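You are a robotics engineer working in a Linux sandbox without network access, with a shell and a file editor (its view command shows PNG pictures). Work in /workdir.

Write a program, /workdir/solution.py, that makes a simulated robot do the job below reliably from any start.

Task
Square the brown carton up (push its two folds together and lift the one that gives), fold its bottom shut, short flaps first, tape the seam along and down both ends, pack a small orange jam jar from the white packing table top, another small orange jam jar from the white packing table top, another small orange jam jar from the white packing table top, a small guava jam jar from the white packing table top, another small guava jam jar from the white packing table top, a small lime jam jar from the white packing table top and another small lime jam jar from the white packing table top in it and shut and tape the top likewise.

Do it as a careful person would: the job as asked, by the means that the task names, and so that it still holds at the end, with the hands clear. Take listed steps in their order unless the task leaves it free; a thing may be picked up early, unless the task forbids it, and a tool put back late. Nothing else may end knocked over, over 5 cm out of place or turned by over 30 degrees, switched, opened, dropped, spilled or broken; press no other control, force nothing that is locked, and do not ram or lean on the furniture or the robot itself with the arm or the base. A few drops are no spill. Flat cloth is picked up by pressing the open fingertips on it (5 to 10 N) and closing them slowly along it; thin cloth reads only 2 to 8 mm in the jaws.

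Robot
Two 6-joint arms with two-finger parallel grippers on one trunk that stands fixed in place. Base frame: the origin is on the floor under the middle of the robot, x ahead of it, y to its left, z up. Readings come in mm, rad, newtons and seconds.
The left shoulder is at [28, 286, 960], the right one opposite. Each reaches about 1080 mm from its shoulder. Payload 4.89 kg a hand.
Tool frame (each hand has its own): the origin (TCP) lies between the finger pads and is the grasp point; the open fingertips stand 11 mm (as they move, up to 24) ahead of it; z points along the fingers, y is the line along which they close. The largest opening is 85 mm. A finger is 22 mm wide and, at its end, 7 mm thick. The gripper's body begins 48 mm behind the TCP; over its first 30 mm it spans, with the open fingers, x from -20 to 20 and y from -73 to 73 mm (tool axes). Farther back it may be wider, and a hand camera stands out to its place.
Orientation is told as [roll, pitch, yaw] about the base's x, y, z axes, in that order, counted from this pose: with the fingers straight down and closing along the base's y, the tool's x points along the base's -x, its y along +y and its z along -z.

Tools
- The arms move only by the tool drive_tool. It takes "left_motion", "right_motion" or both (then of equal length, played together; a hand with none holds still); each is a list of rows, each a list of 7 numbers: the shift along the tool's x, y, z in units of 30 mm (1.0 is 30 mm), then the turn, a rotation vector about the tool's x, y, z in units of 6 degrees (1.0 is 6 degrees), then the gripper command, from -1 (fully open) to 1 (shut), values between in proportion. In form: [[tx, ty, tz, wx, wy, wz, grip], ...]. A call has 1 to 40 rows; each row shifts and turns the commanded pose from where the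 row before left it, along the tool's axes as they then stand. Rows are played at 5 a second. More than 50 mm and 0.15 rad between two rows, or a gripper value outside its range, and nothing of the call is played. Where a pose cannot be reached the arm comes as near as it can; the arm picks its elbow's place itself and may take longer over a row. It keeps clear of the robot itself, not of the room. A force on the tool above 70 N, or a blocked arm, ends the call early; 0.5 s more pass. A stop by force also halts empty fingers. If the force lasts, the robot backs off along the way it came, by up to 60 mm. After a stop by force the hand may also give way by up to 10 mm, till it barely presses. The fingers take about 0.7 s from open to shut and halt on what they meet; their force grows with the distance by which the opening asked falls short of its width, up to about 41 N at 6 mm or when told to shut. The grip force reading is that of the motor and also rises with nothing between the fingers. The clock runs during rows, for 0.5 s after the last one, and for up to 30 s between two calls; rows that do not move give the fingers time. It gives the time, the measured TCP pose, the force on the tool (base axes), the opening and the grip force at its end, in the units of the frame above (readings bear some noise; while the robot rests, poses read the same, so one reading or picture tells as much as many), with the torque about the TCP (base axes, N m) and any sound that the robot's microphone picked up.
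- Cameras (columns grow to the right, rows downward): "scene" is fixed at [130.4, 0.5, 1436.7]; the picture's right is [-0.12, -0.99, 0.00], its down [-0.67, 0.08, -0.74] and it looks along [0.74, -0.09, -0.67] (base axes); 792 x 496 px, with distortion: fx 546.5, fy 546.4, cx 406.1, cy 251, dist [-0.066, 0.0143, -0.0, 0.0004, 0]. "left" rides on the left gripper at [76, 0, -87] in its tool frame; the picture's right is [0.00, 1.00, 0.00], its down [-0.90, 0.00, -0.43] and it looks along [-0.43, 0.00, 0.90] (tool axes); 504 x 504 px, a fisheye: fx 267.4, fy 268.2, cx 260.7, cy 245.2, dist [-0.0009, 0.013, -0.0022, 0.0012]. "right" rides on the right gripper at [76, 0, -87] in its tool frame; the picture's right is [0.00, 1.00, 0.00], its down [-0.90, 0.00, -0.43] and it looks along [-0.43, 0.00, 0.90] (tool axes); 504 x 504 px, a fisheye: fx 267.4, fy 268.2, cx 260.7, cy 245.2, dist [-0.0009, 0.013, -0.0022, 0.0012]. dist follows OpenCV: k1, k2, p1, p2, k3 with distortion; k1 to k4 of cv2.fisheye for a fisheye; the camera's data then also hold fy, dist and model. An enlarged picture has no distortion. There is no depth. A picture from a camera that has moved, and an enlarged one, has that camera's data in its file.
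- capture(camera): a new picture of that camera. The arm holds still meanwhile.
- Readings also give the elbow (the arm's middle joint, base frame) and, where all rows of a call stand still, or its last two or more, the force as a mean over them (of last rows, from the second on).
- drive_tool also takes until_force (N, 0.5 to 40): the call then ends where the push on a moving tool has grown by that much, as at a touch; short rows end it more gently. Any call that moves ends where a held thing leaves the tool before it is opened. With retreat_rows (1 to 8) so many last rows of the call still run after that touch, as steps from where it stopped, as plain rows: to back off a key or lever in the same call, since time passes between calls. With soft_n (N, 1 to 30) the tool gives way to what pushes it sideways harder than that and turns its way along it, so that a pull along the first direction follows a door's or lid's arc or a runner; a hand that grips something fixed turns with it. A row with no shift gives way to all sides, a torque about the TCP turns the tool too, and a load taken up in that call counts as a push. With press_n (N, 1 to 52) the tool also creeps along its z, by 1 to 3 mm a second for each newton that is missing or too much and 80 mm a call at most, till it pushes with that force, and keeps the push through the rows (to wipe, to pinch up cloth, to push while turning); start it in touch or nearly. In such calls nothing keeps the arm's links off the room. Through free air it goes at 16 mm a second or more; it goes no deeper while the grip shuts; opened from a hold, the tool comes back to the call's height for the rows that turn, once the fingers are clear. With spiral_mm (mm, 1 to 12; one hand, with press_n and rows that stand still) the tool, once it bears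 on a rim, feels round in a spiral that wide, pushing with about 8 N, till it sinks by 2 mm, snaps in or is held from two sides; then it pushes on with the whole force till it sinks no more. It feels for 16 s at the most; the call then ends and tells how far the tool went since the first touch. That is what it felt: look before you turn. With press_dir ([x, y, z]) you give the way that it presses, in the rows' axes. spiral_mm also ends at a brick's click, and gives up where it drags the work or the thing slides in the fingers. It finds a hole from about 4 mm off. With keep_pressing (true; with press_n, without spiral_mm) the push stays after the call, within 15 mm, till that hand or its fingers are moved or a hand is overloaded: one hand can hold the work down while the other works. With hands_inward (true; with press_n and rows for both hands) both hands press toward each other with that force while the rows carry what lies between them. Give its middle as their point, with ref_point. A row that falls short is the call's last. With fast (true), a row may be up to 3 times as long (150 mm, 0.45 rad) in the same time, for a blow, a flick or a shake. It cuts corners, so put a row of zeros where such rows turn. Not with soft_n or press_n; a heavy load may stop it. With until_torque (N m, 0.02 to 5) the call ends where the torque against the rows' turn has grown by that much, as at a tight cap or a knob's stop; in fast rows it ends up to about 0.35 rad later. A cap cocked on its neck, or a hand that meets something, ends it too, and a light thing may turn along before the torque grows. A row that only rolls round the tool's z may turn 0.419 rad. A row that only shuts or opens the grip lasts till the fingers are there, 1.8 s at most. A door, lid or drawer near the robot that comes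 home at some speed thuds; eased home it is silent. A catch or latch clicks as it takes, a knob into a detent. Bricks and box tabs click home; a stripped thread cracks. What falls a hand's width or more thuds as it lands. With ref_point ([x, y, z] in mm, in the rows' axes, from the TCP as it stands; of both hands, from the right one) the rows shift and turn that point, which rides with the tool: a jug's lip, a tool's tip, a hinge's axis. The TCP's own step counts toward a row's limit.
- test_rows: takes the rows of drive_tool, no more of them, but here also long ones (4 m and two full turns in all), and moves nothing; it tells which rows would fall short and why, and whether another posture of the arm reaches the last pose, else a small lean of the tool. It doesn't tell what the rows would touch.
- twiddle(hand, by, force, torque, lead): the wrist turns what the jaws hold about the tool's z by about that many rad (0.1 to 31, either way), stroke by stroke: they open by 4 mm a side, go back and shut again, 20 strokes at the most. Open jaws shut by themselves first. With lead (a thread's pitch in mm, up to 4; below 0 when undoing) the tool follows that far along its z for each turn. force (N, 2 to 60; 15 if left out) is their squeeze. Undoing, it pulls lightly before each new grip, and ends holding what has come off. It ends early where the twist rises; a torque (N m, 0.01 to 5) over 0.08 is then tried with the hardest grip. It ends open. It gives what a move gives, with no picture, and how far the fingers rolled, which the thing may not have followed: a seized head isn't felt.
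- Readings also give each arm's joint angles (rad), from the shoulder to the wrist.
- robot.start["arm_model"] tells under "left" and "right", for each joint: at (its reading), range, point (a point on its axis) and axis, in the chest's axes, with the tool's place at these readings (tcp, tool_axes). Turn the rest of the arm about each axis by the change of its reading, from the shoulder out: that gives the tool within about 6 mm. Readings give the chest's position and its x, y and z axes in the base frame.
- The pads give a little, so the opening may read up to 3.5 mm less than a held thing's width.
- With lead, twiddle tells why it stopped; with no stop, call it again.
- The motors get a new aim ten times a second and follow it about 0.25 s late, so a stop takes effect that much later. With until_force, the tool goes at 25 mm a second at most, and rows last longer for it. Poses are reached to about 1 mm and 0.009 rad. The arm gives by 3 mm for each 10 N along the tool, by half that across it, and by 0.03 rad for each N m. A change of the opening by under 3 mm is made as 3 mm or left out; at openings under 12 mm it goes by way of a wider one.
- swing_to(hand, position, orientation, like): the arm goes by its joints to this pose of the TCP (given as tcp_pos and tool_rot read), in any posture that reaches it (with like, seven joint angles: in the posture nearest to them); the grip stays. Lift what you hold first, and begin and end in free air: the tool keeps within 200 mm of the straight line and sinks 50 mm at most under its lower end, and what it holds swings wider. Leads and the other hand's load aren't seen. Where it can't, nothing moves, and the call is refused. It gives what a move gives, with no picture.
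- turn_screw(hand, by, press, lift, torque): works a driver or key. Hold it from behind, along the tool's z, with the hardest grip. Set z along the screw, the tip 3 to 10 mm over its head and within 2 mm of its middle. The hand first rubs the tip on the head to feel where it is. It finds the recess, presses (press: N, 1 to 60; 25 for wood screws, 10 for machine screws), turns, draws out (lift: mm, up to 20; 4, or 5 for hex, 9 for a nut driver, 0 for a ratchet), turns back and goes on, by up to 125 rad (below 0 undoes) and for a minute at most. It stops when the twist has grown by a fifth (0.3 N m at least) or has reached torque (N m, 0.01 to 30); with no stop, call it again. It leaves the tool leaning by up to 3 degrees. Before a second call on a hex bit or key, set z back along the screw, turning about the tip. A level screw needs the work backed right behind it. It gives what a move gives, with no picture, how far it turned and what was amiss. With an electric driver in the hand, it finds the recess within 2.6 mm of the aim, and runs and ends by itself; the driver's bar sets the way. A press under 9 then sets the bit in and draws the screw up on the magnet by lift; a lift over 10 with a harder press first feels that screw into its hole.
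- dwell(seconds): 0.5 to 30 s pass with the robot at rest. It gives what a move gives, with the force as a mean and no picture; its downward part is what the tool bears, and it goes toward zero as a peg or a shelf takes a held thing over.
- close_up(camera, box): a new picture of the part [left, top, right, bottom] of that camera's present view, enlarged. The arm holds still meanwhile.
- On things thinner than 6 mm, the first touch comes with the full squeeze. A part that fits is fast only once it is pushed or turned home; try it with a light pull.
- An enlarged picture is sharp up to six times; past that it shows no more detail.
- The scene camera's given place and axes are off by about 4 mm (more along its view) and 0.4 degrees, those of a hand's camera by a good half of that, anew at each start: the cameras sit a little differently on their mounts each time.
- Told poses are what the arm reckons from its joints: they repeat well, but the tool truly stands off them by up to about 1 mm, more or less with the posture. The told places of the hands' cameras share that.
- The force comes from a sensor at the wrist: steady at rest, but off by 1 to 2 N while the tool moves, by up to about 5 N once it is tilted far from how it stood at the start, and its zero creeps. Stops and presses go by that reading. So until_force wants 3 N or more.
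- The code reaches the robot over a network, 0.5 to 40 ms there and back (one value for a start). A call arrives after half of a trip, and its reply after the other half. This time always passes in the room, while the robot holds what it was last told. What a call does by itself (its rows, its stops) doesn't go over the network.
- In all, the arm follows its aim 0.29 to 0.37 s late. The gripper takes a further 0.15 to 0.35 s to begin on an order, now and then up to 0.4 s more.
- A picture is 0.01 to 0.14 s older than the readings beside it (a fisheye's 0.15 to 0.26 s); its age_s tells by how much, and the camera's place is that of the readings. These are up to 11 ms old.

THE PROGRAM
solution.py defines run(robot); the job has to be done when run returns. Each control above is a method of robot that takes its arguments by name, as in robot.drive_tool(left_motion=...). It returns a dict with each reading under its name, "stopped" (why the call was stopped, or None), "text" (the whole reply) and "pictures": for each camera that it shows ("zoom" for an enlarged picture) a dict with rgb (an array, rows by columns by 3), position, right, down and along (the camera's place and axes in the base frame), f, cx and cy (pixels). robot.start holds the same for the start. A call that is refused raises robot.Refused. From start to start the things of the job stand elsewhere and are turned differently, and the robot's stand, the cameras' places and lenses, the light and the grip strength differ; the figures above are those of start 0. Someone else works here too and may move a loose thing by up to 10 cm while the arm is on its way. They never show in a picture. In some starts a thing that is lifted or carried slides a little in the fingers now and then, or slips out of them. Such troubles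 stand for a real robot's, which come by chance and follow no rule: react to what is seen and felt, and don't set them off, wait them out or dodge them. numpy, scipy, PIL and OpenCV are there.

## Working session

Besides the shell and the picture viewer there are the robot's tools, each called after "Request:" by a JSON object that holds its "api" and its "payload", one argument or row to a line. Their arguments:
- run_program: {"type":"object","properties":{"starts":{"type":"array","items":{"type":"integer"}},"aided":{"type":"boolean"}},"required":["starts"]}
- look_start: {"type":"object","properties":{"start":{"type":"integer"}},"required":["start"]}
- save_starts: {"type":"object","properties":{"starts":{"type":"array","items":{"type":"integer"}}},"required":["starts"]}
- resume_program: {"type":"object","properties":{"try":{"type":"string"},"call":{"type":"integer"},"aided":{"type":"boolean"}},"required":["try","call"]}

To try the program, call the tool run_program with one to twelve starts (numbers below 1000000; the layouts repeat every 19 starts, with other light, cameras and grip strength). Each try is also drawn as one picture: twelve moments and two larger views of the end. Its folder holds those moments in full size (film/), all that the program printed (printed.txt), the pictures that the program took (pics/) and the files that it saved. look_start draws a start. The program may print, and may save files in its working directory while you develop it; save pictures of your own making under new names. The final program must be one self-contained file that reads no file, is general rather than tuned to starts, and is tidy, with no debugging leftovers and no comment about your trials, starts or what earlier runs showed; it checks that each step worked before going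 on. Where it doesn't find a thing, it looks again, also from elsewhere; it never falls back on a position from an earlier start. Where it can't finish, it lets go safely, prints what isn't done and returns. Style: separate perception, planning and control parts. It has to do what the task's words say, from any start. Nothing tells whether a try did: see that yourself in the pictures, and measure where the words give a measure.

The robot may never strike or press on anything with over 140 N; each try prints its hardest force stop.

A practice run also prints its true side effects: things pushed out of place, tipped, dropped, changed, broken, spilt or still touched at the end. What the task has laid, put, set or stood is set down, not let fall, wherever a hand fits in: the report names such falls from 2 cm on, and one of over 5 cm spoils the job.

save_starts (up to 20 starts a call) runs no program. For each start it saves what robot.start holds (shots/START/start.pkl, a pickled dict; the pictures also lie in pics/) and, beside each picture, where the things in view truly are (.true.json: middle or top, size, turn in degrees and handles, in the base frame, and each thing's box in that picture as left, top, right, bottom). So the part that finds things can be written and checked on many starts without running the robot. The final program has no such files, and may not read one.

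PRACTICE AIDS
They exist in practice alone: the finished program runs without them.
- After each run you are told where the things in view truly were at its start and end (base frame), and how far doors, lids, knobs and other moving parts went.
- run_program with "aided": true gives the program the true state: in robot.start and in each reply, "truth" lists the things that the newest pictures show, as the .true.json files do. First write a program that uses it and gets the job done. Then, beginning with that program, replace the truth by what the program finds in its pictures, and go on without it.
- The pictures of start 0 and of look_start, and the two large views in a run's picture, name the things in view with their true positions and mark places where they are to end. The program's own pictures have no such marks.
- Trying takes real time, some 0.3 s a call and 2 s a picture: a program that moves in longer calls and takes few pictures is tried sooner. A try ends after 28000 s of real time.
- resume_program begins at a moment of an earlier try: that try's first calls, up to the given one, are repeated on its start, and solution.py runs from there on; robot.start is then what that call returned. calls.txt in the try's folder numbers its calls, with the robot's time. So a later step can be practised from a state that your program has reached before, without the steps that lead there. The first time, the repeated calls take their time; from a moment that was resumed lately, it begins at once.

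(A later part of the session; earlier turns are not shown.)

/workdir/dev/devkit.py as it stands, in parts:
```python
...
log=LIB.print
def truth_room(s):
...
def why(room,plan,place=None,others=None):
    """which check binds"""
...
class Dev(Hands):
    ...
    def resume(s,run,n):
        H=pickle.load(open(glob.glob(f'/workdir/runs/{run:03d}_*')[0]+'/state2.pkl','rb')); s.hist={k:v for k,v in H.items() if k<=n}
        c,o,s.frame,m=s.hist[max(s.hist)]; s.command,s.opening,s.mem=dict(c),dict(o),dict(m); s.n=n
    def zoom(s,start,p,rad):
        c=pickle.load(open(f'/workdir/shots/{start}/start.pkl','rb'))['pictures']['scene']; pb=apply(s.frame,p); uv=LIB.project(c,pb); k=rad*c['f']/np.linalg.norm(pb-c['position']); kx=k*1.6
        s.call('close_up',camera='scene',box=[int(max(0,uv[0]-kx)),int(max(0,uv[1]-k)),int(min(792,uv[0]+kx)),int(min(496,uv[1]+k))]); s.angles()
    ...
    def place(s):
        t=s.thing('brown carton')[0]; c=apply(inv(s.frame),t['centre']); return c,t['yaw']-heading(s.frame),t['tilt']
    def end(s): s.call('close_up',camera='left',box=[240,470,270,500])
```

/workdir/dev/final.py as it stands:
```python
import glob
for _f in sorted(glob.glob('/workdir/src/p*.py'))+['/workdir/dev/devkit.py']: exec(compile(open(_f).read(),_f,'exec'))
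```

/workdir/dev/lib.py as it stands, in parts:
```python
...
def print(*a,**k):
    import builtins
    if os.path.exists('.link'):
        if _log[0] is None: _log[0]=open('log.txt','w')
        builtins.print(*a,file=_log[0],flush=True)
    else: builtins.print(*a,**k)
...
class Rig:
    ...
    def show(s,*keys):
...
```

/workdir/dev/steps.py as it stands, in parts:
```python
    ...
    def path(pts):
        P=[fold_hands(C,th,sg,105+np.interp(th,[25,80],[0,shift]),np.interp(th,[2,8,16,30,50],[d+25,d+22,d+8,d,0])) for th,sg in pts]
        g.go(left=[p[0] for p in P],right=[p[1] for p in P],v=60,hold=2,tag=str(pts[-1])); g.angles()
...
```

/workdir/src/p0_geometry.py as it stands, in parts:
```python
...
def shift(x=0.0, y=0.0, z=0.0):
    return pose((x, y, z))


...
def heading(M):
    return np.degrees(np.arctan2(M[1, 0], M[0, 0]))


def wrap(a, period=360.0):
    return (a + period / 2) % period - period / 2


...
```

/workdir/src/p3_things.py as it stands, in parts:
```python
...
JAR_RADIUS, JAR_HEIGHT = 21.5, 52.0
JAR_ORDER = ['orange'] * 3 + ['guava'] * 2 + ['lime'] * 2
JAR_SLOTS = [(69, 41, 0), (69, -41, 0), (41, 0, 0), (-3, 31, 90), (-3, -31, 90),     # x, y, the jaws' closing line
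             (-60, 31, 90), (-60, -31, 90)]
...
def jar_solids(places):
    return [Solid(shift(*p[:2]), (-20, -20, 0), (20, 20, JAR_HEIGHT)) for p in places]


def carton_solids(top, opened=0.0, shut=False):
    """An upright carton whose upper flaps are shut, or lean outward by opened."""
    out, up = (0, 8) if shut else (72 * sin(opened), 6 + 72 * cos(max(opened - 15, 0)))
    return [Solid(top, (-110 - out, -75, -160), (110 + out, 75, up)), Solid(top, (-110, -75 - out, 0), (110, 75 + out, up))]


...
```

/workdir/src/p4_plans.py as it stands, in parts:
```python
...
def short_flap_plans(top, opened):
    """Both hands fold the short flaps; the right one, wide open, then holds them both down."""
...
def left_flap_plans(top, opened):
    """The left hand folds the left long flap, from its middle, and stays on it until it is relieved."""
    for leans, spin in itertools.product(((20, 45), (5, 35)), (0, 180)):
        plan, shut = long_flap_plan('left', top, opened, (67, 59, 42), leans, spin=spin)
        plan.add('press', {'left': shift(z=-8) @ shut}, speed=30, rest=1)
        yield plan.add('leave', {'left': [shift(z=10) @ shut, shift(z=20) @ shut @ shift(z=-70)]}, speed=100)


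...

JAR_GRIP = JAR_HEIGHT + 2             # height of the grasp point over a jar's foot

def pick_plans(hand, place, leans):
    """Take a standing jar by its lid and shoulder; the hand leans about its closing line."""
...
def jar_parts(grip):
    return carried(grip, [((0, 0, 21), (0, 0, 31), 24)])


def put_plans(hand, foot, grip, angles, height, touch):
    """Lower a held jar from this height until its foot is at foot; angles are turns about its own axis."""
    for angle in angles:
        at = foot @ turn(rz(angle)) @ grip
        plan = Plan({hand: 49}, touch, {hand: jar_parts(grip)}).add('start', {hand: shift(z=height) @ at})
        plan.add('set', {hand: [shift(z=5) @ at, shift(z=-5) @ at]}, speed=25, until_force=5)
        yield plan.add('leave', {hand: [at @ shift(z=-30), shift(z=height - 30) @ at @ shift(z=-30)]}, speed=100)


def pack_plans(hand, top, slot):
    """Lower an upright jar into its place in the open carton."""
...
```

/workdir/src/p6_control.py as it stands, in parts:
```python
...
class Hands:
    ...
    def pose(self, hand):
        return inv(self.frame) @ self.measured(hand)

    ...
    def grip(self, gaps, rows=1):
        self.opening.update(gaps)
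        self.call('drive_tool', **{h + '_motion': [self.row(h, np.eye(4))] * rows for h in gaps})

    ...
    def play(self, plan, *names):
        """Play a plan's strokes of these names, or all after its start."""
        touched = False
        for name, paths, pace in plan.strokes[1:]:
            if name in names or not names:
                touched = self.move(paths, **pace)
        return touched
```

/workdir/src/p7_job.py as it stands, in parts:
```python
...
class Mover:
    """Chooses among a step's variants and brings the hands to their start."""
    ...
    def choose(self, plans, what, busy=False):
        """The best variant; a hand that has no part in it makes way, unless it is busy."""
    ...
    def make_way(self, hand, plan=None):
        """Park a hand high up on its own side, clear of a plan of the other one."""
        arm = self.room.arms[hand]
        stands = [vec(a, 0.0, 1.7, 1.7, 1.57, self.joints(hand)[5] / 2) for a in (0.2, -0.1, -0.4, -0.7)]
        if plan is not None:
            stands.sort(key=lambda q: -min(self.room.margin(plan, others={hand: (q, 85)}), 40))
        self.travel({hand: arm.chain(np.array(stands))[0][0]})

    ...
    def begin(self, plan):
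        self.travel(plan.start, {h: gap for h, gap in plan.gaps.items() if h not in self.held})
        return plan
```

```bash
cd /workdir && cat dev/steps.py; cat dev/t_feas.py dev/t_feas2.py; cat runs/033_start12/log.txt | cut -c1-220 | tail -42
```

```text
from lib import *
from layouts import *
from kin import *
def tipoff(gap): return float(np.interp(gap,[0,30,45,60,85],[24,23.7,22.3,19,11]))
def drag(g,C,goal):
    """C, goal: flat carton frames in table frame"""
    P=lambda F,z:(F@down([-50,0,z+9+19],0),F@down([170,0,z+12+19],0))
    l,r=P(C,120); g.go(left=l,right=r,gl=60,gr=60,v=200)
    l,r=P(C,8); g.go(left=l,right=r)
    l,r=P(C,-3); g.go(left=l,right=r,v=25,hold=1,tag='press')
    l,r=P(goal,-3); g.go(left=l,right=r,v=60,w=15,tag='dragged')
    l,r=P(goal,60); g.go(left=l,right=r)
def fold_hands(C,th,sig,bx,pre=0):
    """fingertip edges on the end walls; th corner angle, sig slope of the front wall, bx x of lower right hinge"""
    a=np.radians(th-sig); s=np.radians(sig); w=A([np.cos(a),0,np.sin(a)]); n=A([-np.sin(a),0,np.cos(a)])
    B=A([bx,0,3.5+np.interp(sig,[0,10],[0,3])]); L=B+210*A([-np.cos(s),0,np.sin(s)]); Rf=B+140*w
    t=np.interp(th,[35,95],[0,30])
    cl=L+3.5*n+np.interp(th,[35,95],[0,10])*w; cl[2]=max(cl[2]-np.interp(th,[35,60],[5.5,0]),1.5+22*np.sin(np.radians(t)))
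    cr=Rf-3.5*n; cr[2]=max(1.5,cr[2]-np.interp(th,[2,15,60],[6,6,16])); cr[0]-=pre
    if th-sig>90: cr[0]+=16*np.tan(a-np.pi/2)
    return C@T(cl,ry(-t))@T([-11,0,23.7],R0), C@T(cr)@T([11,0,23.7],R0@rz(g_right_yaw))
g_right_yaw=0
def square(g,C,over=137,shift=90):
    l,r=fold_hands(C,2,0,105); sl,sr=C@T([-7,0,0])@inv(C)@l,C@T([7,0,0])@inv(C)@r
    up=T([0,0,70]); g.go(left=up@sl,right=up@sr,gl=30,gr=30); g.go(left=sl,right=sr,v=80)
    g.go(left=l,v=20); g.go(right=C@T([-15,0,0])@inv(C)@r,until_force=6,v=10,tag='touch')
    d=(inv(C)@r)[0,3]-(inv(C)@g.aim('right'))[0,3]; print('slack',d)
    g.go(right=fold_hands(C,2,0,105,d+25)[1],v=25,tag='pushed'); g.zoom('scene',ap(C,[70,0,40]),200); g.angles()
    def path(pts):
        P=[fold_hands(C,th,sg,105+np.interp(th,[25,80],[0,shift]),np.interp(th,[2,8,16,30,50],[d+25,d+22,d+8,d,0])) for th,sg in pts]
        g.go(left=[p[0] for p in P],right=[p[1] for p in P],v=60,hold=2,tag=str(pts[-1])); g.angles()
    path([(t,0) for t in (5,8,12,16)]); path([(t,0) for t in (20,25,30,35,40)]); path([(t,0) for t in range(45,70,5)]); path([(t,0) for t in range(70,96,5)])
    path([(95+s,s) for s in np.linspace(0,over-95,4)[1:]/2]); path([(95+s,s) for s in np.linspace((over-95)/2,over-95,4)[1:]]); g.zoom('scene',ap(C,[70,0,80]),200)
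    path([(95+s,s) for s in np.linspace(over-95,0,8)[1:]])
    g.go(left=g.by('left',C[:3,:3]@[-20,0,10]),right=g.by('right',C[:3,:3]@[40,0,0]),v=40); g.angles()
def turn_path(K0,K1,n=9,half=(108.5,113.5,73.5),clear=10):
    """carton centre frames from K0 to K1, kept clear of the table"""
    P=[]
    for s in np.linspace(0,1,n+1):
        K=lerp(K0,K1,s); K[2,3]=np.abs(K[2,:3])@A(half)+clear; P.append(K)
    return P
def stand_up(g,K0,K1,cam=1):
    """K: carton centre frame, x along long wall, y toward top flaps, z from front to back wall"""
    z=A([0,np.sin(np.radians(55)),-np.cos(np.radians(55))])
    G=tool([-106.75,-92,-15],z,y=[cam,0,0])
    g.go(left=K0@G@T([0,0,-120]),gl=50,v=200,w=60); g.go(left=K0@G,v=80)
    g.grip(left=0)
    g.go(left=[K@G for K in turn_path(K0,K1)],v=100,w=35,tag='turned')
    g.go(left=K1@G,v=20,tag='down'); g.grip(left=40)
    g.go(left=K1@G@T([0,0,-80]))
def pivots(g):
    return {''.join(w[0] for w in t['name'].split()[2:]):(ap(inv(g.F),t['pivot']),g.F[:3,:3].T@A(t['axis'])) for t in g.truth if 'pivot' in t}
def flap_tool(Hf,th,r,tau,off=0,y=0,w=11,tip=24,spin=0):
    """Hf: hinge frame (x inward, z up). Fingertip corner on the flap's outer face at radius r"""
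    a=np.radians(th); b=np.radians(tau); d=A([np.sin(a),0,np.cos(a)]); n=A([-np.cos(a),0,np.sin(a)]); m=A([np.cos(b),0,np.sin(b)])
    P=r*d+(1.75+off+w*abs(n@m))*n+A([0,y,0])
    return Hf@T(P,ry(-tau))@T([0,0,tip],R0@rz(spin))
def hinges(g):
    """hinge frames (x inward, z up) of the four upper flaps from truth, keys l r f b"""
    P=pivots(g); up=[k for k in P if len(k)==3]; zt=max(P[k][0][2] for k in up); out={}
    up=[k for k in up if P[k][0][2]>zt-20]; c=np.mean([P[k][0] for k in up],0)
    for k in up:
        p,a=P[k]; x=np.cross(a,[0,0,1]); x=unit(x*np.sign(x@(c-p))); out[k[0]]=T(p,np.c_[x,np.cross([0,0,1],x),[0,0,1]])
    return out
def frame_from_truth(g):
    Hs=hinges(g); L=[Hs[k] for k in 'fb' if k in Hs]
    t=[t for t in g.truth if t['name']=='brown carton inside'][0]; c=ap(inv(g.F),t['top']); yaw=t['yaw']-np.degrees(np.arctan2(g.F[1,0],g.F[0,0]))
    if len(L)==2: c=(L[0][:3,3]+L[1][:3,3])/2
    return T([c[0],c[1],L[0][2,3]-4],rz(yaw%180))
def hinge(K,side):
    yaw,d,z={'near':(0,106.75,0),'far':(180,106.75,0),'right':(90,71.75,4),'left':(-90,71.75,4)}[side]
    return K@T([0,0,z],rz(yaw))@T([-d,0,0])
def open_tool(Hf,th,r,tau,off=0,y=0,spin=90):
    M=flap_tool(Hf,th,r,tau,off,y,w=3.5,tip=11,spin=spin); M[:3,3]+=46*Hf[:3,:3]@A([np.cos(np.radians(tau)),0,np.sin(np.radians(tau))]); return M
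def close_paths(K):
    N,Fa,Rr,Lf=[hinge(K,s) for s in('near','far','right','left')]; I=np.interp
    a=lambda th,tau,off=0:open_tool(N,th,I(th,[50,90],[55,60.5]),tau,off,-20,-90)
    b=lambda th,off=0:flap_tool(Fa,th,I(th,[40,90],[53,47]),I(th,[0,90],[15,40]),off)
    bl=lambda th,off=0:flap_tool(Lf,th,I(th,[40,90],[58,48]),I(th,[0,90],[15,42]),off,-50)
    ar=lambda th,off=0:open_tool(Rr,th,I(th,[20,90],[55,26]),I(th,[0,90],[10,0]),off,-55,90)
    return a,b,bl,ar
def close_flaps(g,K,look):
    a,b,bl,ar=close_paths(K); up=T([0,0,70])
    g.go(left=up@b(0,25),right=up@a(0,25,25),gl=0,gr=85,v=200,w=60)
    g.go(left=b(0,25),right=a(0,25,25)); 
    th=range(0,51,10); g.go(left=[b(t) for t in th],right=[a(t,25) for t in th],v=50,hold=1); look()
    th=range(60,101,10); g.go(left=[b(t) for t in th],right=[a(t,25) for t in th],v=50,hold=1); look()
    g.go(right=[a(97,t) for t in (15,7,0)],v=50,hold=1,tag='bridged')
    g.go(left=[b(70),T([0,0,100])@b(70)],v=100); look()
    g.go(left=[up@bl(0,25),bl(0,25)],v=200,w=60)
    g.go(left=[bl(t) for t in range(0,51,10)],v=50,hold=1); look()
    g.go(left=[bl(t) for t in range(60,91,10)]+[bl(90,-2)],v=50,hold=1); look()
    g.go(right=[g.by('right',[0,0,110]),up@ar(0,25),ar(0,25)],v=200,w=60); g.angles()
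    g.go(right=[ar(t) for t in range(0,51,10)],v=50,hold=1); look()
    g.go(right=[ar(t) for t in range(60,91,10)]+[ar(90,-3)],v=50,hold=1); look()
    g.go(left=g.by('left',[-60,0,100])); look()
GR=T([-45,-15,33],ry(-20)@R0@rz(180))
def two_tips(K,P1,P2,lean):
    """fingertips' lower corners at P1,P2 (K frame); tool leans to the right of P1->P2, camera on that side"""
    P1,P2=A(P1,float),A(P2,float); d=unit(P2-P1); gap=np.linalg.norm(P2-P1)-7
    side=unit(np.cross(d,[0,0,1])); upv=np.cross(side,d); a=np.radians(lean)
    z=-(np.cos(a)*upv+np.sin(a)*side); x=np.cos(a)*side-np.sin(a)*upv
    return K@tool((P1+P2)/2-11*x-tipoff(gap)*z,z,x=x),gap
def gun_from_truth(g):
    t=[t for t in g.truth if 'gun' in t['name']][0]; return inv(g.F)@T([*t['centre'][:2],740],rz(t['yaw']))
def roller_cmd(c,n,N,th):
    """commanded roller centre (x,z) that puts the real one at c with push N against normal n"""
    a=np.radians(th+10); soft=A([np.cos(a),np.sin(a)]); n=A(n,float); t=np.radians(th)
    off=2*A([np.sin(t),-np.cos(t)])-2.9*A([np.cos(t),np.sin(t)])
    return A(c,float)-N*(0.3*n+1.6*soft*(soft@n))-off
S1=12*np.radians(25); S2=S1+8.3; S3=S2+12*np.radians(65); SEND=2*S3+210
def seam_point(s):
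    """roller centre and normal at path length s; s=0 at the near wall's top edge, S3 at the start of the top"""
    nn=lambda b:A([-np.cos(b),np.sin(b)]); p1=A([-108.5,-1.75]); p2=A([-105,5.75])
    if s<0: return p1+[-12,s],nn(0)
    if s<S1: return p1+12*nn(s/12),nn(s/12)
    if s<S2: return p1+(p2-p1)*(s-S1)/8.3+12*nn(S1/12),nn(S1/12)
    if s<S3: b=(s-8.3)/12; return p2+12*nn(b),nn(b)
    if s<=SEND/2: return p2+[s-S3,12],A([0,1.])
    p,n=seam_point(SEND-s); return p*[-1,1],n*[-1,1]
def side_tips(W,side,a,push,gap=50,lean=50):
    n=A([0,side,0.]); av=ry(a)@A([0,0,1.]); s,c=np.sin(np.radians(lean)),np.cos(np.radians(lean))
    z=-(s*n+c*av); x=-c*n+s*av
    return W@tool((73.5-push)*n-11*x-tipoff(gap)*z,z,x=x)
def flip_frames(W0,W1,under0,under1,n=9,clear=12):
    out=[]
    for s in np.linspace(0,1,n+1):
        ph=np.radians(90*s); W=lerp(W0,W1,s); W[2,3]=under0*np.cos(ph)+under1*np.sin(ph)+clear; out.append((W,90*s))
    return out
def chk(g,h,Ms):
    o=[]
    for M in Ms:
        q=ik(h,g.F@M); o.append(-999 if q is None else min(selfgap(h,q)[0],250*limgap(q),250*(q[4]-.2)))
    return round(min(o))
def spread_tool(Hf,th,r,tau,off=0,spin=0):
    """fingertip corner on the flap's inner face; th outward angle"""
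    a=np.radians(th); b=np.radians(tau); d=A([-np.sin(a),0,np.cos(a)]); n=A([np.cos(a),0,np.sin(a)]); m=A([np.cos(b),0,np.sin(b)])
    return Hf@T(r*d+(1.75+off+11*abs(n@m))*n,ry(-tau))@T([0,0,24],R0@rz(spin))
import sys,time; sys.path.insert(0,'/workdir/dev')
from final import *
Room.AMPLE=25
E4=np.eye(4)
def stages(tag,z,opened):
    top=shift(z=z)
    return {tag+k:[v] for k,v in dict(tape=[tape_plan(top,G) for G in GUN_GRIPS],aside=[aside_plan(top,s,l) for s in (0,180) for l in (50,30)],right=list(right_flap_plans(top,opened)),left=list(left_flap_plans(top,opened)),short=list(short_flap_plans(top,opened))).items()}
S={**stages('T',84,45),**stages('B',153,0),'ss':[list(spread_plans(shift(z=84),('near','far')))],'sl':[list(spread_plans(shift(z=84),('left','right')))]}
FL=[]
for yaw in (0,-90,90,180):
    half,side=(73.5,108.5) if yaw%180==0 else (108.5,73.5); Y=turn(rz(yaw))
    for way in (1,-1): FL.append(((yaw,way),[list(tip_over_plans(h,Y,Y,half,hs,way)) for hs in ((side,LID),(114,side)) for h in HANDS]))
def search(room,hds,things):
    best=(-100,None,'')
    for hd in hds:
      for u in (340,380,300,420,460):
        for dv in (0,20,45,75):
            v=108*abs(sin(hd))+73*abs(cos(hd))-8+dv; K=pose((u,v,0),rz(hd)); sol=room.solids
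            worst=(Solid(K,(-110,-75,-1),(110,75,100)).distance(things).min()-21.5-10,'foot')
            for n,(P,) in S.items():
                if worst[0]<=best[0]: break
                room.solids={k:x for k,x in sol.items() if not(n[0]=='T' and k=='jars') and not(n[1:]=='tape' and k=='gun')}
                p,m=room.best(P,K)
                if m<worst[0]: worst=(m,n+':'+why(room,p,K) if m>best[0] else '')
            room.solids=sol
            if worst[0]>best[0]:
                fb=(-999,)
                for key,parts in FL:
                    if cos(hd+key[0]-60)<0: continue
                    w=(99,)
                    for P in parts:
                        p,m=room.best(P,K)
                        if m<w[0]: w=(m,f'flip{key}'+why(room,p,K))
                        if m<max(fb[0],best[0]): break
                    if w[0]>fb[0]: fb=w
                if fb[0]<worst[0]: worst=fb
            if worst[0]>best[0]: best=(worst[0],(u,round(v),hd),worst[1])
    return f'{best[0]:.0f} {best[1]} {best[2]}'
for s in map(int,sys.argv[1:]):
    F,room,gun,flat,jars=truth_room(s); t=time.time()
    G=apply(gun,[(-140,-15,0),(-80,-15,0),(-20,-15,0),(36,-20,0),(135,-42,0)]); J=np.vstack([[p for _,p in jars],G])
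    print(s,search(room,(100,110,90,120,80) if s not in (8,13,16,18) else (150,140,160,130),J),round(time.time()-t),flush=True)
import sys,time; sys.path.insert(0,'/workdir/dev')
from final import *
Room.AMPLE=25
def stages(tag,z,opened):
    top=shift(z=z)
    return {tag+k:v for k,v in dict(tape=[tape_plan(top,G) for G in GUN_GRIPS],aside=[aside_plan(top,s,l) for s in (0,180) for l in (50,25)],right=list(right_flap_plans(top,opened)),left=list(left_flap_plans(top,opened)),short=list(short_flap_plans(top,opened))).items()}
S={**stages('T',84,45),'ss':list(spread_plans(shift(z=84),('near','far'))),'sl':list(spread_plans(shift(z=84),('left','right')))}
for s in map(int,sys.argv[1:]):
    F,room,gun,flat,jars=truth_room(s); sol=room.solids
    for hd in (100,110,120,130,140):
      for u in (300,380,460):
        v=108*abs(sin(hd))+73*abs(cos(hd))-5; K=pose((u,v,0),rz(hd)); o=[]
        for n,P in S.items():
            room.solids={k:x for k,x in sol.items() if not(n[0]=='T' and k=='jars') and not(n[1:]=='tape' and k=='gun')}
            p,m=room.best(P,K)
            if m<14: o.append(n+':'+why(room,p,K))
        print(s,hd,u,' | '.join(o))
[192] t=354 leave L p[ 72.1 318.9 351.2] f[ 0.7  0.1 -0.1] g0.0 R p[311.9 201.6 226.7] f[-0.1  0.1 -0.9] g48.8
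orange [609.6  73.1   0. ] r table 34
[193] t=357  L p[ 72.1 318.9 351.2] f[0.4 0.3 0. ] g0.0 R p[609.1  74.2 123.3] f[-0.8  0.1  0.4] g64.8
[194] t=358 reach L p[ 72.  318.8 351.2] f[ 0.5  0.2 -0.3] g0.0 R p[609.2  74.7  53.9] f[-0.8 -0.2 -0.6] g64.8
[195] t=360 grip L p[ 72.1 318.9 351.2] f[ 0.8  0.6 -0.3] g0.0 R p[609.   74.4  54. ] f[-1.1 -0.   0.1] g40.0
[196] t=362 lift L p[ 72.1 318.9 351.2] f[ 1.   0.3 -0.4] g0.0 R p[609.1  74.2 128.5] f[-0.6  0.1 -1. ] g40.0
r carton 92
[197] t=364  L p[ 71.9 318.9 351.2] f[ 1.2  0.2 -0.2] g0.0 R p[282.8 162.1 226.8] f[-0.4  0.5 -1.1] g40.0
[198] t=372 set L p[ 72.1 318.9 351.2] f[ 1.   0.8 -0.1] g0.0 R p[282.8 161.6  60.9] f[-0.6 -0.1  0.4] g40.0 stopped in row 34 (right hand): TOUCH
       c[363.6 156.5  45. ] yaw-68 tilt90 bw=90.5 bbf=90.0 fbf=90.0 lbf=89.7 lw=89.5 btf=-52.1 ftf=-50.0 ltf=-53.6
[200] t=373 grip L p[ 72.1 318.9 351.2] f[ 1.   0.6 -0.1] g0.0 R p[282.8 161.6  60.9] f[-0.6  0.3 -0.4] g49.6
[201] t=376 leave L p[ 72.1 318.9 351.2] f[1.2 0.6 0.2] g0.0 R p[283.  161.4 226.5] f[-0.6  0.1 -0.5] g49.6
guava [699.4 175.6   0. ] r around 17
[202] t=378  L p[ 71.9 318.9 351.2] f[ 1.1  0.  -0.3] g0.0 R p[699.  176.5 123.1] f[-1.3 -0.  -0.2] g64.8
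[203] t=380 reach L p[ 71.9 318.9 351.2] f[ 1.   0.1 -0.3] g0.0 R p[699.1 176.8  53.1] f[-0.8 -0.   0. ] g64.8
[204] t=381 grip L p[ 72.1 318.9 351.2] f[ 1.1  0.  -0.4] g0.0 R p[699.2 176.8  53.2] f[-0.4 -0.1  0.3] g40.0
[205] t=383 lift L p[ 72.2 319.  351.1] f[ 1.1 -0.1 -0.5] g0.0 R p[699.1 177.1 127.8] f[-0.6  0.3 -1.2] g40.0
r gun 88
[206] t=386  L p[ 71.9 318.7 351.2] f[ 0.8  0.6 -0.3] g0.0 R p[268.9 109.5 222.4] f[-0.6  0.4 -1. ] g40.0
[207] t=393 set L p[ 72.1 319.  351.1] f[ 1.1  0.4 -0.7] g0.0 R p[269.  110.2  74.4] f[-0.8  0.4 -1.1] g40.0 stopped in row 32 (right hand): TOUCH
       c[363.6 156.5  45. ] yaw-68 tilt90 bw=90.5 bbf=90.0 fbf=90.0 lbf=89.7 rbf=89.7 lw=89.5 rw=89.5 btf=-54.1 rtf=-51.4
[209] t=394 grip L p[ 72.1 318.9 351.2] f[ 1.   0.4 -0.6] g0.0 R p[269.1 110.2  74.6] f[-0.4  0.3 -0.2] g48.3
[210] t=396 leave L p[ 72.1 318.9 351.2] f[ 0.8  0.  -0.5] g0.0 R p[269.2 109.7 223.1] f[-1.6 -0.3  0.2] g48.8
guava [576.4 220.9   0. ] r jars 24
[211] t=401  L p[ 72.1 318.9 351.2] f[ 1.1  0.4 -0.3] g0.0 R p[574.9 222.8 123.2] f[-1.  -0.3 -0.5] g64.8
[212] t=403 reach L p[ 72.1 318.9 351.2] f[ 1.1  0.4 -0.8] g0.0 R p[576.1 221.3  54.1] f[-0.1 -0.1  0.3] g64.8
[213] t=405 grip L p[ 72.1 318.9 351.2] f[ 1.   0.3 -0.9] g0.0 R p[576.3 221.3  54.1] f[-0.3  0.1  0.6] g39.7
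[214] t=406 lift L p[ 72.2 319.  351.1] f[ 0.9  0.4 -0.9] g0.0 R p[576.  221.1 129.3] f[-0.2  0.1 -0.8] g39.7
r carton 89
[215] t=410  L p[ 72.  319.  351.2] f[ 0.9  0.1 -0.5] g0.0 R p[327.7 129.7 223.2] f[-0.2  0.6 -0.7] g39.7
[216] t=417 set L p[ 72.  319.  351.2] f[ 1.   0.4 -0.4] g0.0 R p[327.8 130.3  73.9] f[-1.3 -0.8  0. ] g39.7 stopped in row 32 (right hand): TOUCH
       c[362.1 153.7  45. ] yaw-70 tilt90 bw=90.5 bbf=90.0 fbf=90.0 lbf=89.7 rbf=89.7 lw=89.5 rw=89.5 ftf=-51.7 rtf=-51.4
[218] t=419 grip L p[ 71.9 318.9 351.2] f[ 0.9  0.2 -0.4] g0.0 R p[328.  129.9  73.9] f[-2.7  1.   1.6] g49.6
[219] t=422 leave L p[ 72.1 318.9 351.2] f[ 0.9  0.4 -0.2] g0.0 R p[328.5 129.7 222.3] f[-1.1 -0.1 -0.7] g49.6
       c[364.3 155.8  45. ] yaw-68 tilt90 bw=90.5 fbf=90.0 lw=89.5 rw=89.5 btf=-52.2 ftf=-50.2 ltf=-53.5 rtf=-51.4
      small orange jam jar c[234.9 176.3  33. ] yaw211 size=[43.0, 43.0, 52.0] tilt=0 foot_top_z=[747.0, 799.0]
      small orange jam jar c[311.9 202.5  33. ] yaw-43 size=[43.0, 43.0, 52.0] tilt=0 foot_top_z=[747.0, 799.0]
      small orange jam jar c[286.5 155.8  32. ] yaw10 size=[43.0, 43.0, 52.0] tilt=11 foot_top_z=[742.0, 803.0]
      small guava jam jar c[272.3 109.2  30. ] yaw-77 size=[43.0, 43.0, 52.0] tilt=0 foot_top_z=[744.0, 796.0]
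      small guava jam jar c[329.6 131.1  30. ] yaw-132 size=[43.0, 43.0, 52.0] tilt=0 foot_top_z=[743.0, 796.0]
      small lime jam jar c[578.5 290.9  26. ] yaw11 size=[43.0, 43.0, 52.0] tilt=0 foot_top_z=[740.0, 792.0]
      small lime jam jar c[688.8 288.1  26. ] yaw14 size=[43.0, 43.0, 52.0] tilt=0 foot_top_z=[740.0, 792.0]
```

```bash
cd /workdir && python3 - <<'E'
import re
p='src/p3_things.py'; s=open(p).read()
s=re.sub(r"JAR_SLOTS = .*?\n.*?\n", "JAR_SLOTS = [(76, 0, 90), (-76, 0, 90), (44, 40, 0), (-44, 40, 0), (0, 0, 0),     # x, y, the jaws' closing line\n             (44, -40, 0), (-44, -40, 0)]\n", s, count=1)
open(p,'w').write(s)
p='src/p4_plans.py'; s=open(p).read()
s=s.replace("JAR_GRIP = JAR_HEIGHT + 2 ","JAR_GRIP = JAR_HEIGHT + 4 ")
s=s.replace("""        plan.add('set', {hand: [shift(z=5) @ at, shift(z=-5) @ at]}, speed=25, until_force=5)
""","""        plan.add('lower', {hand: shift(z=JAR_HEIGHT + 12) @ at}, speed=100)
        plan.add('set', {hand: [shift(z=5) @ at, shift(z=-5) @ at]}, speed=25, until_force=4)
""")
open(p,'w').write(s)
E
sed -n 10,16p src/p3_things.py
cat > solution.py <<'E'
import sys; sys.path.insert(0,'/workdir/dev')
from final import *
def run(robot):
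    F,room,gun,flat,jars=truth_room(12)
    g=Dev(robot); g.resume(33,171); m=Mover(g,room)
    look=lambda:g.zoom(12,[330,130,80],170)
    def seen():
        c,yaw,_=g.place(); R=rz(wrap(yaw-110,180)+110); return pose(c*(1,1,0)+R@(0,71.75,0)+(0,0,83.75),R)
    try:
        top=pose((297.5,122.1,83.75),rz(110))
        room.solids['carton']=carton_solids(top,52)
        m.make_way('left')
        left=sorted(jars,key=lambda j:JAR_ORDER.index(j[0]))
        for slot in JAR_SLOTS:
            kind,p=left.pop(0); room.solids['jars']=jar_solids([q for _,q in left]); room.solids['jar']=jar_solids([p])
            plan=m.choose(pick_plans('right',p,(0,)),'pick'); m.begin(plan); g.play(plan,'reach'); g.grip({'right':0}); g.play(plan,'lift')
            del room.solids['jar']; m.held['right']=jar_parts(plan.notes['grip'])
            plan=m.choose(pack_plans('right',top,slot),'pack'); log(why(room,plan)); m.begin(plan); g.play(plan,'lower','set')
            g.grip({'right':49}); del m.held['right']; g.play(plan,'leave')
        m.make_way('right'); look(); g.show('jar'); top=seen(); log(top[:3,3],heading(top))
        plan=m.choose(short_flap_plans(top,52),'short'); log(why(room,plan)); m.begin(plan); g.play(plan,'lower'); look(); g.play(plan,'fold'); look(); g.play(plan,'bridge','leave'); look()
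        plan=m.choose(left_flap_plans(top,52),'left',True); log(why(room,plan)); m.begin(plan); g.play(plan,'lower'); look(); g.play(plan,'fold','press'); look()
    except Trouble as e: log('TROUBLE',e)
    g.end()
E
```

```text
LID = HINGE + 5.75                    # from the middle of the walls to the outside of the shut long flaps
FLAPS = {'near': (0, 106.75, 0, 72.0), 'far': (180, 106.75, 0, 72.0),       # heading, distance, height, length
         'right': (90, 71.75, 4, 71.0), 'left': (-90, 71.75, 4, 71.0)}
JAR_RADIUS, JAR_HEIGHT = 21.5, 52.0
JAR_ORDER = ['orange'] * 3 + ['guava'] * 2 + ['lime'] * 2
JAR_SLOTS = [(76, 0, 90), (-76, 0, 90), (44, 40, 0), (-44, 40, 0), (0, 0, 0),     # x, y, the jaws' closing line
             (44, -40, 0), (-44, -40, 0)]
```

Request:
{"api": "resume_program", "payload": {
  "try": "033_start12",
  "call": 171,
  "aided": true
}}

```text
start 12: the program ran to its end; ended at 417 s after 48 calls; force stops 0; side effects: none; picture: runs/034_start12/film.png
truly, at the start (base frame, mm): brown carton middle [582.0, 14.0, 742.0], turned -35.0 degrees; small orange jam jar middle [832.0, -280.0, 766.0], turned -36.0 degrees; brown carton inside top [560.0, -16.0, 813.0], turned -35.0 degrees; small orange jam jar middle [811.0, -145.0, 766.0], turned -53.0 degrees; small orange jam jar middle [767.0, -218.0, 766.0], turned -56.0 degrees; small guava jam jar middle [903.0, -209.0, 766.0], turned -46.0 degrees; small guava jam jar middle [848.0, -90.0, 766.0], turned -47.0 degrees; small lime jam jar middle [899.0, -42.0, 766.0], turned -34.0 degrees; small lime jam jar middle [975.0, -122.0, 766.0], turned -31.0 degrees; brown carton back bottom flap middle [650.0, -131.0, 751.0], turned to 0.0 degrees (shut 90.0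, open 0.0); red tape gun middle [492.0, 234.0, 769.0], turned 50.0 degrees; brown carton left top flap middle [596.0, 96.0, 748.0], turned to 0.0 degrees (shut 90.0, open 0.0); brown carton front top flap middle [627.0, 78.0, 742.0], turned to 0.0 degrees (shut 90.0, open 0.0); brown carton left wall middle [553.0, 34.0, 748.0], turned to 2.0 degrees (shut 90.0, open 0.0); brown carton back wall middle [696.0, -67.0, 751.0], turned to 178.0 degrees (shut 90.0, open 0.0); brown carton front bottom flap middle [536.0, -50.0, 742.0], turned to 0.0 degrees (shut 90.0, open 0.0)
truly, at the end (base frame, mm): brown carton middle [646.0, 7.0, 785.0], turned -115.0 degrees; small orange jam jar middle [614.0, 108.0, 773.0], turned 74.0 degrees; brown carton inside top [581.0, 37.0, 748.0], turned -115.0 degrees; small orange jam jar middle [549.0, -30.0, 773.0], turned 179.0 degrees; small orange jam jar middle [563.0, 95.0, 773.0], turned 145.0 degrees; small guava jam jar middle [526.0, 15.0, 773.0], turned 150.0 degrees; small guava jam jar middle [581.0, 38.0, 770.0], turned -88.0 degrees; small lime jam jar middle [899.0, -42.0, 766.0], turned -34.0 degrees; small lime jam jar middle [975.0, -122.0, 766.0], turned -31.0 degrees; brown carton front top flap middle [671.0, -4.0, 851.0], turned to -50.1 degrees (shut 90.0, open 0.0); brown carton back top flap middle [489.0, 78.0, 850.0], turned to -52.3 degrees (shut 90.0, open 0.0); brown carton left top flap middle [637.0, 160.0, 845.0], turned to -53.6 degrees (shut 90.0, open 0.0); brown carton right top flap middle [524.0, -86.0, 846.0], turned to -51.5 degrees (shut 90.0, open 0.0); brown carton back wall middle [515.0, 66.0, 785.0], turned to 90.5 degrees (shut 90.0, open 0.0); brown carton left wall middle [625.0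, 134.0, 785.0], turned to 89.5 degrees (shut 90.0, open 0.0); brown carton right wall middle [536.0, -60.0, 785.0], turned to 89.5 degrees (shut 90.0, open 0.0)
truly, parts that move: brown carton back bottom flap turns from 90 (shut) to 0 (open) degrees: 0 at the start, 0 to 90.1 on the way, 90 at the end; brown carton left top flap turns from 90 (shut) to 0 (open) degrees: 0 at the start, -99.8 to 0 on the way, -53.6 at the end; brown carton front top flap turns from 90 (shut) to 0 (open) degrees: 0 at the start, -94 to 0.8 on the way, -50.1 at the end; brown carton left wall turns from 90 (shut) to 0 (open) degrees: 2 at the start, 2 to 89.5 on the way, 89.5 at the end; brown carton back wall turns from 90 (shut) to 0 (open) degrees: 178 at the start, 90.4 to 178 on the way, 90.5 at the end; brown carton front bottom flap turns from 90 (shut) to 0 (open) degrees: 0 at the start, 0 to 90 on the way, 90 at the end; brown carton back top flap turns from 90 (shut) to 0 (open) degrees: 0.8 at the start, -98.1 to 0.8 on the way, -52.3 at the end; brown carton right top flap turns from 90 (shut) to 0 (open) degrees: -0 at the start, -96.7 to -0 on the way, -51.5 at the end
```

```bash
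cd /workdir && W=200 ./lg 200 | grep -v -E '^\[[0-9]+\] t=[0-9]+ (grip|lift|reach| L|leave L p\[ 7)' ; ./mz 3 600
```

```text
/workdir/runs/034_start12
r self 80
[178] t=319 lower L p[140.1 183.3 351.4] f[ 1.   0.6 -0.3] g0.0 R p[270.9 194.3 129.4] f[-0.2  0.6 -0.8] g39.7
[179] t=323 set L p[140.1 183.3 351.4] f[ 0.7  0.6 -0.3] g0.0 R p[270.6 194.7  64.9] f[0.2 0.5 0.8] g39.7 stopped in row 14 (right hand): TOUCH
[181] t=327 leave L p[140.1 183.3 351.5] f[ 0.6  0.5 -0.2] g0.0 R p[270.9 194.5 228. ] f[-0.1 -0.1 -0.3] g48.8
r self 94
[187] t=339 lower L p[139.8 183.3 351.6] f[ 0.8 -0.1 -0.2] g0.0 R p[322.9  51.5 127.3] f[-0.6  0.1 -1.1] g40.0
[188] t=343 set L p[139.9 183.3 351.5] f[ 0.9  0.1 -0.1] g0.0 R p[322.4  51.6  63.1] f[-0.8  0.3  0.7] g40.0 stopped in row 14 (right hand): TOUCH
[190] t=347 leave L p[139.9 183.3 351.5] f[1.  0.3 0.1] g0.0 R p[322.8  51.3 228.9] f[-0.6 -0.1 -1.1] g48.8
r gun 85
[197] t=363 lower L p[ 71.6 317.4 353. ] f[ 0.8  0.4 -0.1] g0.0 R p[244.5 150.6 128.2] f[-0.8 -0.1 -1.3] g40.0
[198] t=367 set L p[ 71.6 317.4 352.9] f[0.6 0.1 0. ] g0.0 R p[244.7 150.7  63.2] f[-0.4  0.4  0.8] g40.0 stopped in row 14 (right hand): TOUCH
r table 96
[206] t=388 lower L p[ 71.5 317.3 353. ] f[ 1.   0.4 -0.2] g0.0 R p[274.6  67.3 126.6] f[-0.4  0.1 -1. ] g40.0
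[207] t=392 set L p[ 71.5 317.5 352.9] f[ 1.2  0.4 -0.7] g0.0 R p[274.8  67.9  62.5] f[-0.1 -0.3  0.5] g40.0 stopped in row 14 (right hand): TOUCH
r table 92
[215] t=409 lower L p[ 71.5 317.3 353. ] f[ 0.9  0.1 -0.3] g0.0 R p[297.4 122.8 124.1] f[-0.4  0.2 -0.1] g39.7
[216] t=413 set L p[ 71.6 317.4 352.9] f[ 1.1 -0.1 -0.4] g0.0 R p[297.4 123.3  59.1] f[-0.8 -0.8  0.2] g39.7 stopped in row 14 (right hand): TOUCH
TROUBLE there is no room to pick
[]Traceback (most recent call last):
    fh = fp.fileno()
         ^^^^^^^^^
AttributeError: '_idat' object has no attribute 'fileno'

During handling of the above exception, another exception occurred:

Traceback (most recent call last):
  File "/workdir/mont.py", line 15, in <module>
    M.save(out,quality=88)
    ~~~~~~^^^^^^^^^^^^^^^^
ValueError: cannot write empty image
```

View /workdir/view/m.png

```bash
cd /workdir && cat > dev/t_pick.py <<'E'
import sys,time; sys.path.insert(0,'/workdir/dev')
from final import *
for s in range(19):
    F,room,gun,flat,jars=truth_room(s); t=time.time()
    left=list(jars); out=[]
    room.solids['carton']=carton_solids(pose((310,115,84),rz(110)) if s not in (8,13,16,18) else pose((340,160,84),rz(145)),52)
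    for kind in JAR_ORDER:
        best=None
        for leans in ((0,),(15,-15),(30,-30),(45,-45),(60,-60)):
            for i,(k,p) in enumerate(left):
                if k!=kind: continue
                room.solids['jars']=jar_solids([q for j,(_,q) in enumerate(left) if j!=i]); room.solids['jar']=jar_solids([p])
                pl,m=room.best(pick_plans('right',p,leans))
                if best is None or m>best[0]+2: best=(m,i,pl,why(room,pl))
            if best and best[0]>=5: break
        if best is None: out.append('none'); continue
        k,p=left.pop(best[1]); out.append(f"({p[0]:.0f},{p[1]:.0f}) {best[2].notes['lean']}"+(f" !{best[3]}" if best[0]<5 else ''))
    print(s,len(jars),' | '.join(out),round(time.time()-t),flush=True)
E
python3 dev/t_pick.py
```

```text
0 7 (604,84) 0 | (713,111) 0 | (598,170) 0 | (594,232) 15 | (704,190) -15 | (691,283) -45 | (616,314) 45 0
1 7 (681,92) 0 | (576,71) 0 | (605,142) 0 | (600,235) 0 | (678,194) 0 | (581,308) 0 | (675,295) 0 0
2 7 (597,74) 0 | (720,89) 0 | (614,157) 0 | (704,196) 0 | (530,286) 15 | (621,265) 15 | (707,271) -15 0
3 7 (601,151) 0 | (588,63) 0 | (693,115) 0 | (680,186) 15 | (609,228) 15 | (586,322) -30 | (667,312) 45 0
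4 7 (676,89) 0 | (580,67) 0 | (593,156) 0 | (695,180) 0 | (567,225) 0 | (485,304) 15 | (702,296) 30 0
5 7 (675,112) 0 | (541,56) 0 | (606,136) 0 | (607,218) 0 | (675,183) 0 | (600,287) 15 | (693,315) 30 0
6 7 (585,48) 0 | (613,135) 0 | (693,95) 0 | (684,179) 15 | (616,212) 15 | (705,253) 30 | (622,311) 30 0
7 7 (580,50) 0 | (676,69) 0 | (565,144) 0 | (695,170) 0 | (598,220) 15 | (696,245) -15 | (610,320) 30 0
8 7 (688,110) 0 | (613,149) 0 | (613,71) 15 | (613,227) 0 | (688,188) 0 | (613,305) 0 | (688,266) 0 0
9 7 (629,122) 0 | (695,95) 0 | (613,59) 0 | (628,236) 0 | (701,195) 0 | (602,306) 0 | (718,280) -15 0
10 7 (585,48) 0 | (616,135) 0 | (698,76) 0 | (689,144) 0 | (603,216) 0 | (693,256) 15 | (613,285) 15 0
11 7 (616,153) 0 | (626,64) 0 | (696,100) 0 | (624,239) 0 | (709,187) 0 | (627,307) 0 | (702,305) 0 0
12 7 (699,75) 0 | (589,156) 0 | (610,73) 0 | (699,176) 0 | (576,221) 0 | (579,291) 15 | (689,288) -15 0
13 7 (685,113) 0 | (610,152) 0 | (610,74) 0 | (685,191) 0 | (610,230) 0 | (610,308) 0 | (685,269) 0 0
14 7 (573,50) 0 | (625,126) 0 | (643,53) 0 | (655,188) 0 | (587,191) 0 | (600,287) 0 | (677,321) -15 0
15 7 (715,88) 0 | (622,51) 0 | (606,150) 0 | (603,219) 0 | (717,187) -15 | (697,266) 0 | (617,300) 0 0
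16 7 (600,141) 0 | (699,59) 0 | (585,57) 0 | (601,226) 0 | (707,143) 0 | (694,256) 0 | (622,292) 0 0
17 7 (599,138) 0 | (712,101) 0 | (618,65) 0 | (601,205) 15 | (721,200) -15 | (615,310) -30 | (693,324) 45 !r reach 4 0
18 7 (597,135) 0 | (683,73) 0 | (596,65) 15 | (676,179) 0 | (604,227) 0 | (690,299) 0 | (518,283) 0 0
```

```bash
cd /workdir && cat > solution.py <<'E'
import sys; sys.path.insert(0,'/workdir/dev')
from final import *
def run(robot):
    F,room,gun,flat,jars=truth_room(12)
    g=Dev(robot); g.resume(34,218); m=Mover(g,room)
    look=lambda:g.zoom(12,[330,130,80],170)
    def seen():
        c,yaw,_=g.place(); R=rz(wrap(yaw-110,180)+110); return pose(c*(1,1,0)+R@(0,71.75,0)+(0,0,83.75),R)
    try:
        top=pose((297.5,122.1,83.75),rz(110))
        room.solids['carton']=carton_solids(top,52)
        left=sorted(jars,key=lambda j:JAR_ORDER.index(j[0]))[5:]
        def pick(p,leans):
            room.solids['jars']=jar_solids([q for _,q in left]); room.solids['jar']=jar_solids([p])
            plan=m.choose(pick_plans('right',p,leans),'pick'); m.begin(plan); g.play(plan,'reach'); g.grip({'right':0}); g.play(plan,'lift')
            del room.solids['jar']; m.held['right']=jar_parts(plan.notes['grip']); return plan.notes['grip']
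        def put(plans):
            plan=m.choose(plans,'put'); log(why(room,plan)); m.begin(plan); g.play(plan,'lower','set')
            g.grip({'right':49}); del m.held['right']; g.play(plan,'leave')
        for slot,leans in zip(JAR_SLOTS[5:],((15,-15),(45,-45))):
            kind,p=left.pop(0); grip=pick(p,leans)
            put(put_plans('right',shift(600,90),grip,range(0,360,30),80,('table',))); g.zoom(12,[600,90,30],100); g.show('jar')
            pick(vec(600,90,0),(0,)); put(pack_plans('right',top,slot))
        m.make_way('right'); look(); g.show('jar'); top=seen(); log(top[:3,3],heading(top))
        plan=m.choose(short_flap_plans(top,52),'short'); log(why(room,plan)); m.begin(plan); g.play(plan,'lower'); look(); g.play(plan,'fold'); look(); g.play(plan,'bridge','leave'); look()
        plan=m.choose(left_flap_plans(top,52),'left',True); log(why(room,plan)); m.begin(plan); g.play(plan,'lower'); look(); g.play(plan,'fold','press'); look()
    except Trouble as e: log('TROUBLE',e); look()
    g.end()
E
```

```text
(no output)
```

Request:
{"api": "resume_program", "payload": {
  "try": "034_start12",
  "call": 218,
  "aided": true
}}

```text
start 12: the program ran to its end; ended at 530 s after 55 calls; force stops 0; side effects: parcel left top is still touched; parcel back top is still touched; parcel right top is still touched; picture: runs/035_start12/film.png
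truly, at the start (base frame, mm): brown carton middle [582.0, 14.0, 742.0], turned -35.0 degrees; small orange jam jar middle [832.0, -280.0, 766.0], turned -36.0 degrees; brown carton inside top [560.0, -16.0, 813.0], turned -35.0 degrees; small orange jam jar middle [811.0, -145.0, 766.0], turned -53.0 degrees; small orange jam jar middle [767.0, -218.0, 766.0], turned -56.0 degrees; small guava jam jar middle [903.0, -209.0, 766.0], turned -46.0 degrees; small guava jam jar middle [848.0, -90.0, 766.0], turned -47.0 degrees; small lime jam jar middle [899.0, -42.0, 766.0], turned -34.0 degrees; small lime jam jar middle [975.0, -122.0, 766.0], turned -31.0 degrees; brown carton back bottom flap middle [650.0, -131.0, 751.0], turned to 0.0 degrees (shut 90.0, open 0.0); red tape gun middle [492.0, 234.0, 769.0], turned 50.0 degrees; brown carton left top flap middle [596.0, 96.0, 748.0], turned to 0.0 degrees (shut 90.0, open 0.0); brown carton front top flap middle [627.0, 78.0, 742.0], turned to 0.0 degrees (shut 90.0, open 0.0); brown carton left wall middle [553.0, 34.0, 748.0], turned to 2.0 degrees (shut 90.0, open 0.0); brown carton back wall middle [696.0, -67.0, 751.0], turned to 178.0 degrees (shut 90.0, open 0.0); brown carton front bottom flap middle [536.0, -50.0, 742.0], turned to 0.0 degrees (shut 90.0, open 0.0)
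truly, at the end (base frame, mm): brown carton middle [646.0, 7.0, 785.0], turned -115.0 degrees; brown carton inside top [581.0, 37.0, 748.0], turned -115.0 degrees; small orange jam jar middle [563.0, 95.0, 773.0], turned 144.0 degrees; small guava jam jar middle [525.0, 15.0, 773.0], turned 153.0 degrees; small guava jam jar middle [581.0, 38.0, 769.0], turned -87.0 degrees; small lime jam jar middle [636.0, 61.0, 773.0], turned -14.0 degrees; small lime jam jar middle [598.0, -18.0, 773.0], turned -12.0 degrees; brown carton back top flap middle [548.0, 51.0, 827.0], turned to 91.1 degrees (shut 90.0, open 0.0); brown carton back wall middle [515.0, 66.0, 785.0], turned to 90.5 degrees (shut 90.0, open 0.0); brown carton left top flap middle [611.0, 102.0, 816.0], turned to 103.2 degrees (shut 90.0, open 0.0); brown carton right top flap middle [550.0, -29.0, 816.0], turned to 102.9 degrees (shut 90.0, open 0.0); brown carton front bottom flap middle [614.0, 22.0, 742.0], turned to 90.0 degrees (shut 90.0, open 0.0); brown carton front top flap middle [671.0, -4.0, 851.0], turned to -50.1 degrees (shut 90.0, open 0.0); brown carton back bottom flap middle [548.0, 51.0, 742.0], turned to 90.0 degrees (shut 90.0, open 0.0); brown carton left bottom flap middle [610.0, 101.0, 745.0], turned to 89.7 degrees (shut 90.0, open 0.0); brown carton right bottom flap middle [551.0, -28.0, 745.0], turned to 89.7 degrees (shut 90.0, open 0.0)
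truly, parts that move: brown carton back bottom flap turns from 90 (shut) to 0 (open) degrees: 0 at the start, 0 to 90 on the way, 90 at the end; brown carton left top flap turns from 90 (shut) to 0 (open) degrees: 0 at the start, -53.6 to 103.2 on the way, 103.2 at the end; brown carton front top flap turns from 90 (shut) to 0 (open) degrees: 0 at the start, -50.2 to 0 on the way, -50.1 at the end; brown carton left wall turns from 90 (shut) to 0 (open) degrees: 2 at the start, 2 to 89.5 on the way, 89.5 at the end; brown carton back wall turns from 90 (shut) to 0 (open) degrees: 178 at the start, 90.5 to 178 on the way, 90.5 at the end; brown carton front bottom flap turns from 90 (shut) to 0 (open) degrees: 0 at the start, 0 to 90 on the way, 90 at the end; brown carton back top flap turns from 90 (shut) to 0 (open) degrees: -52.3 at the start, -52.3 to 91.1 on the way, 91.1 at the end; brown carton right top flap turns from 90 (shut) to 0 (open) degrees: -51.5 at the start, -51.5 to 102.9 on the way, 102.9 at the end
```

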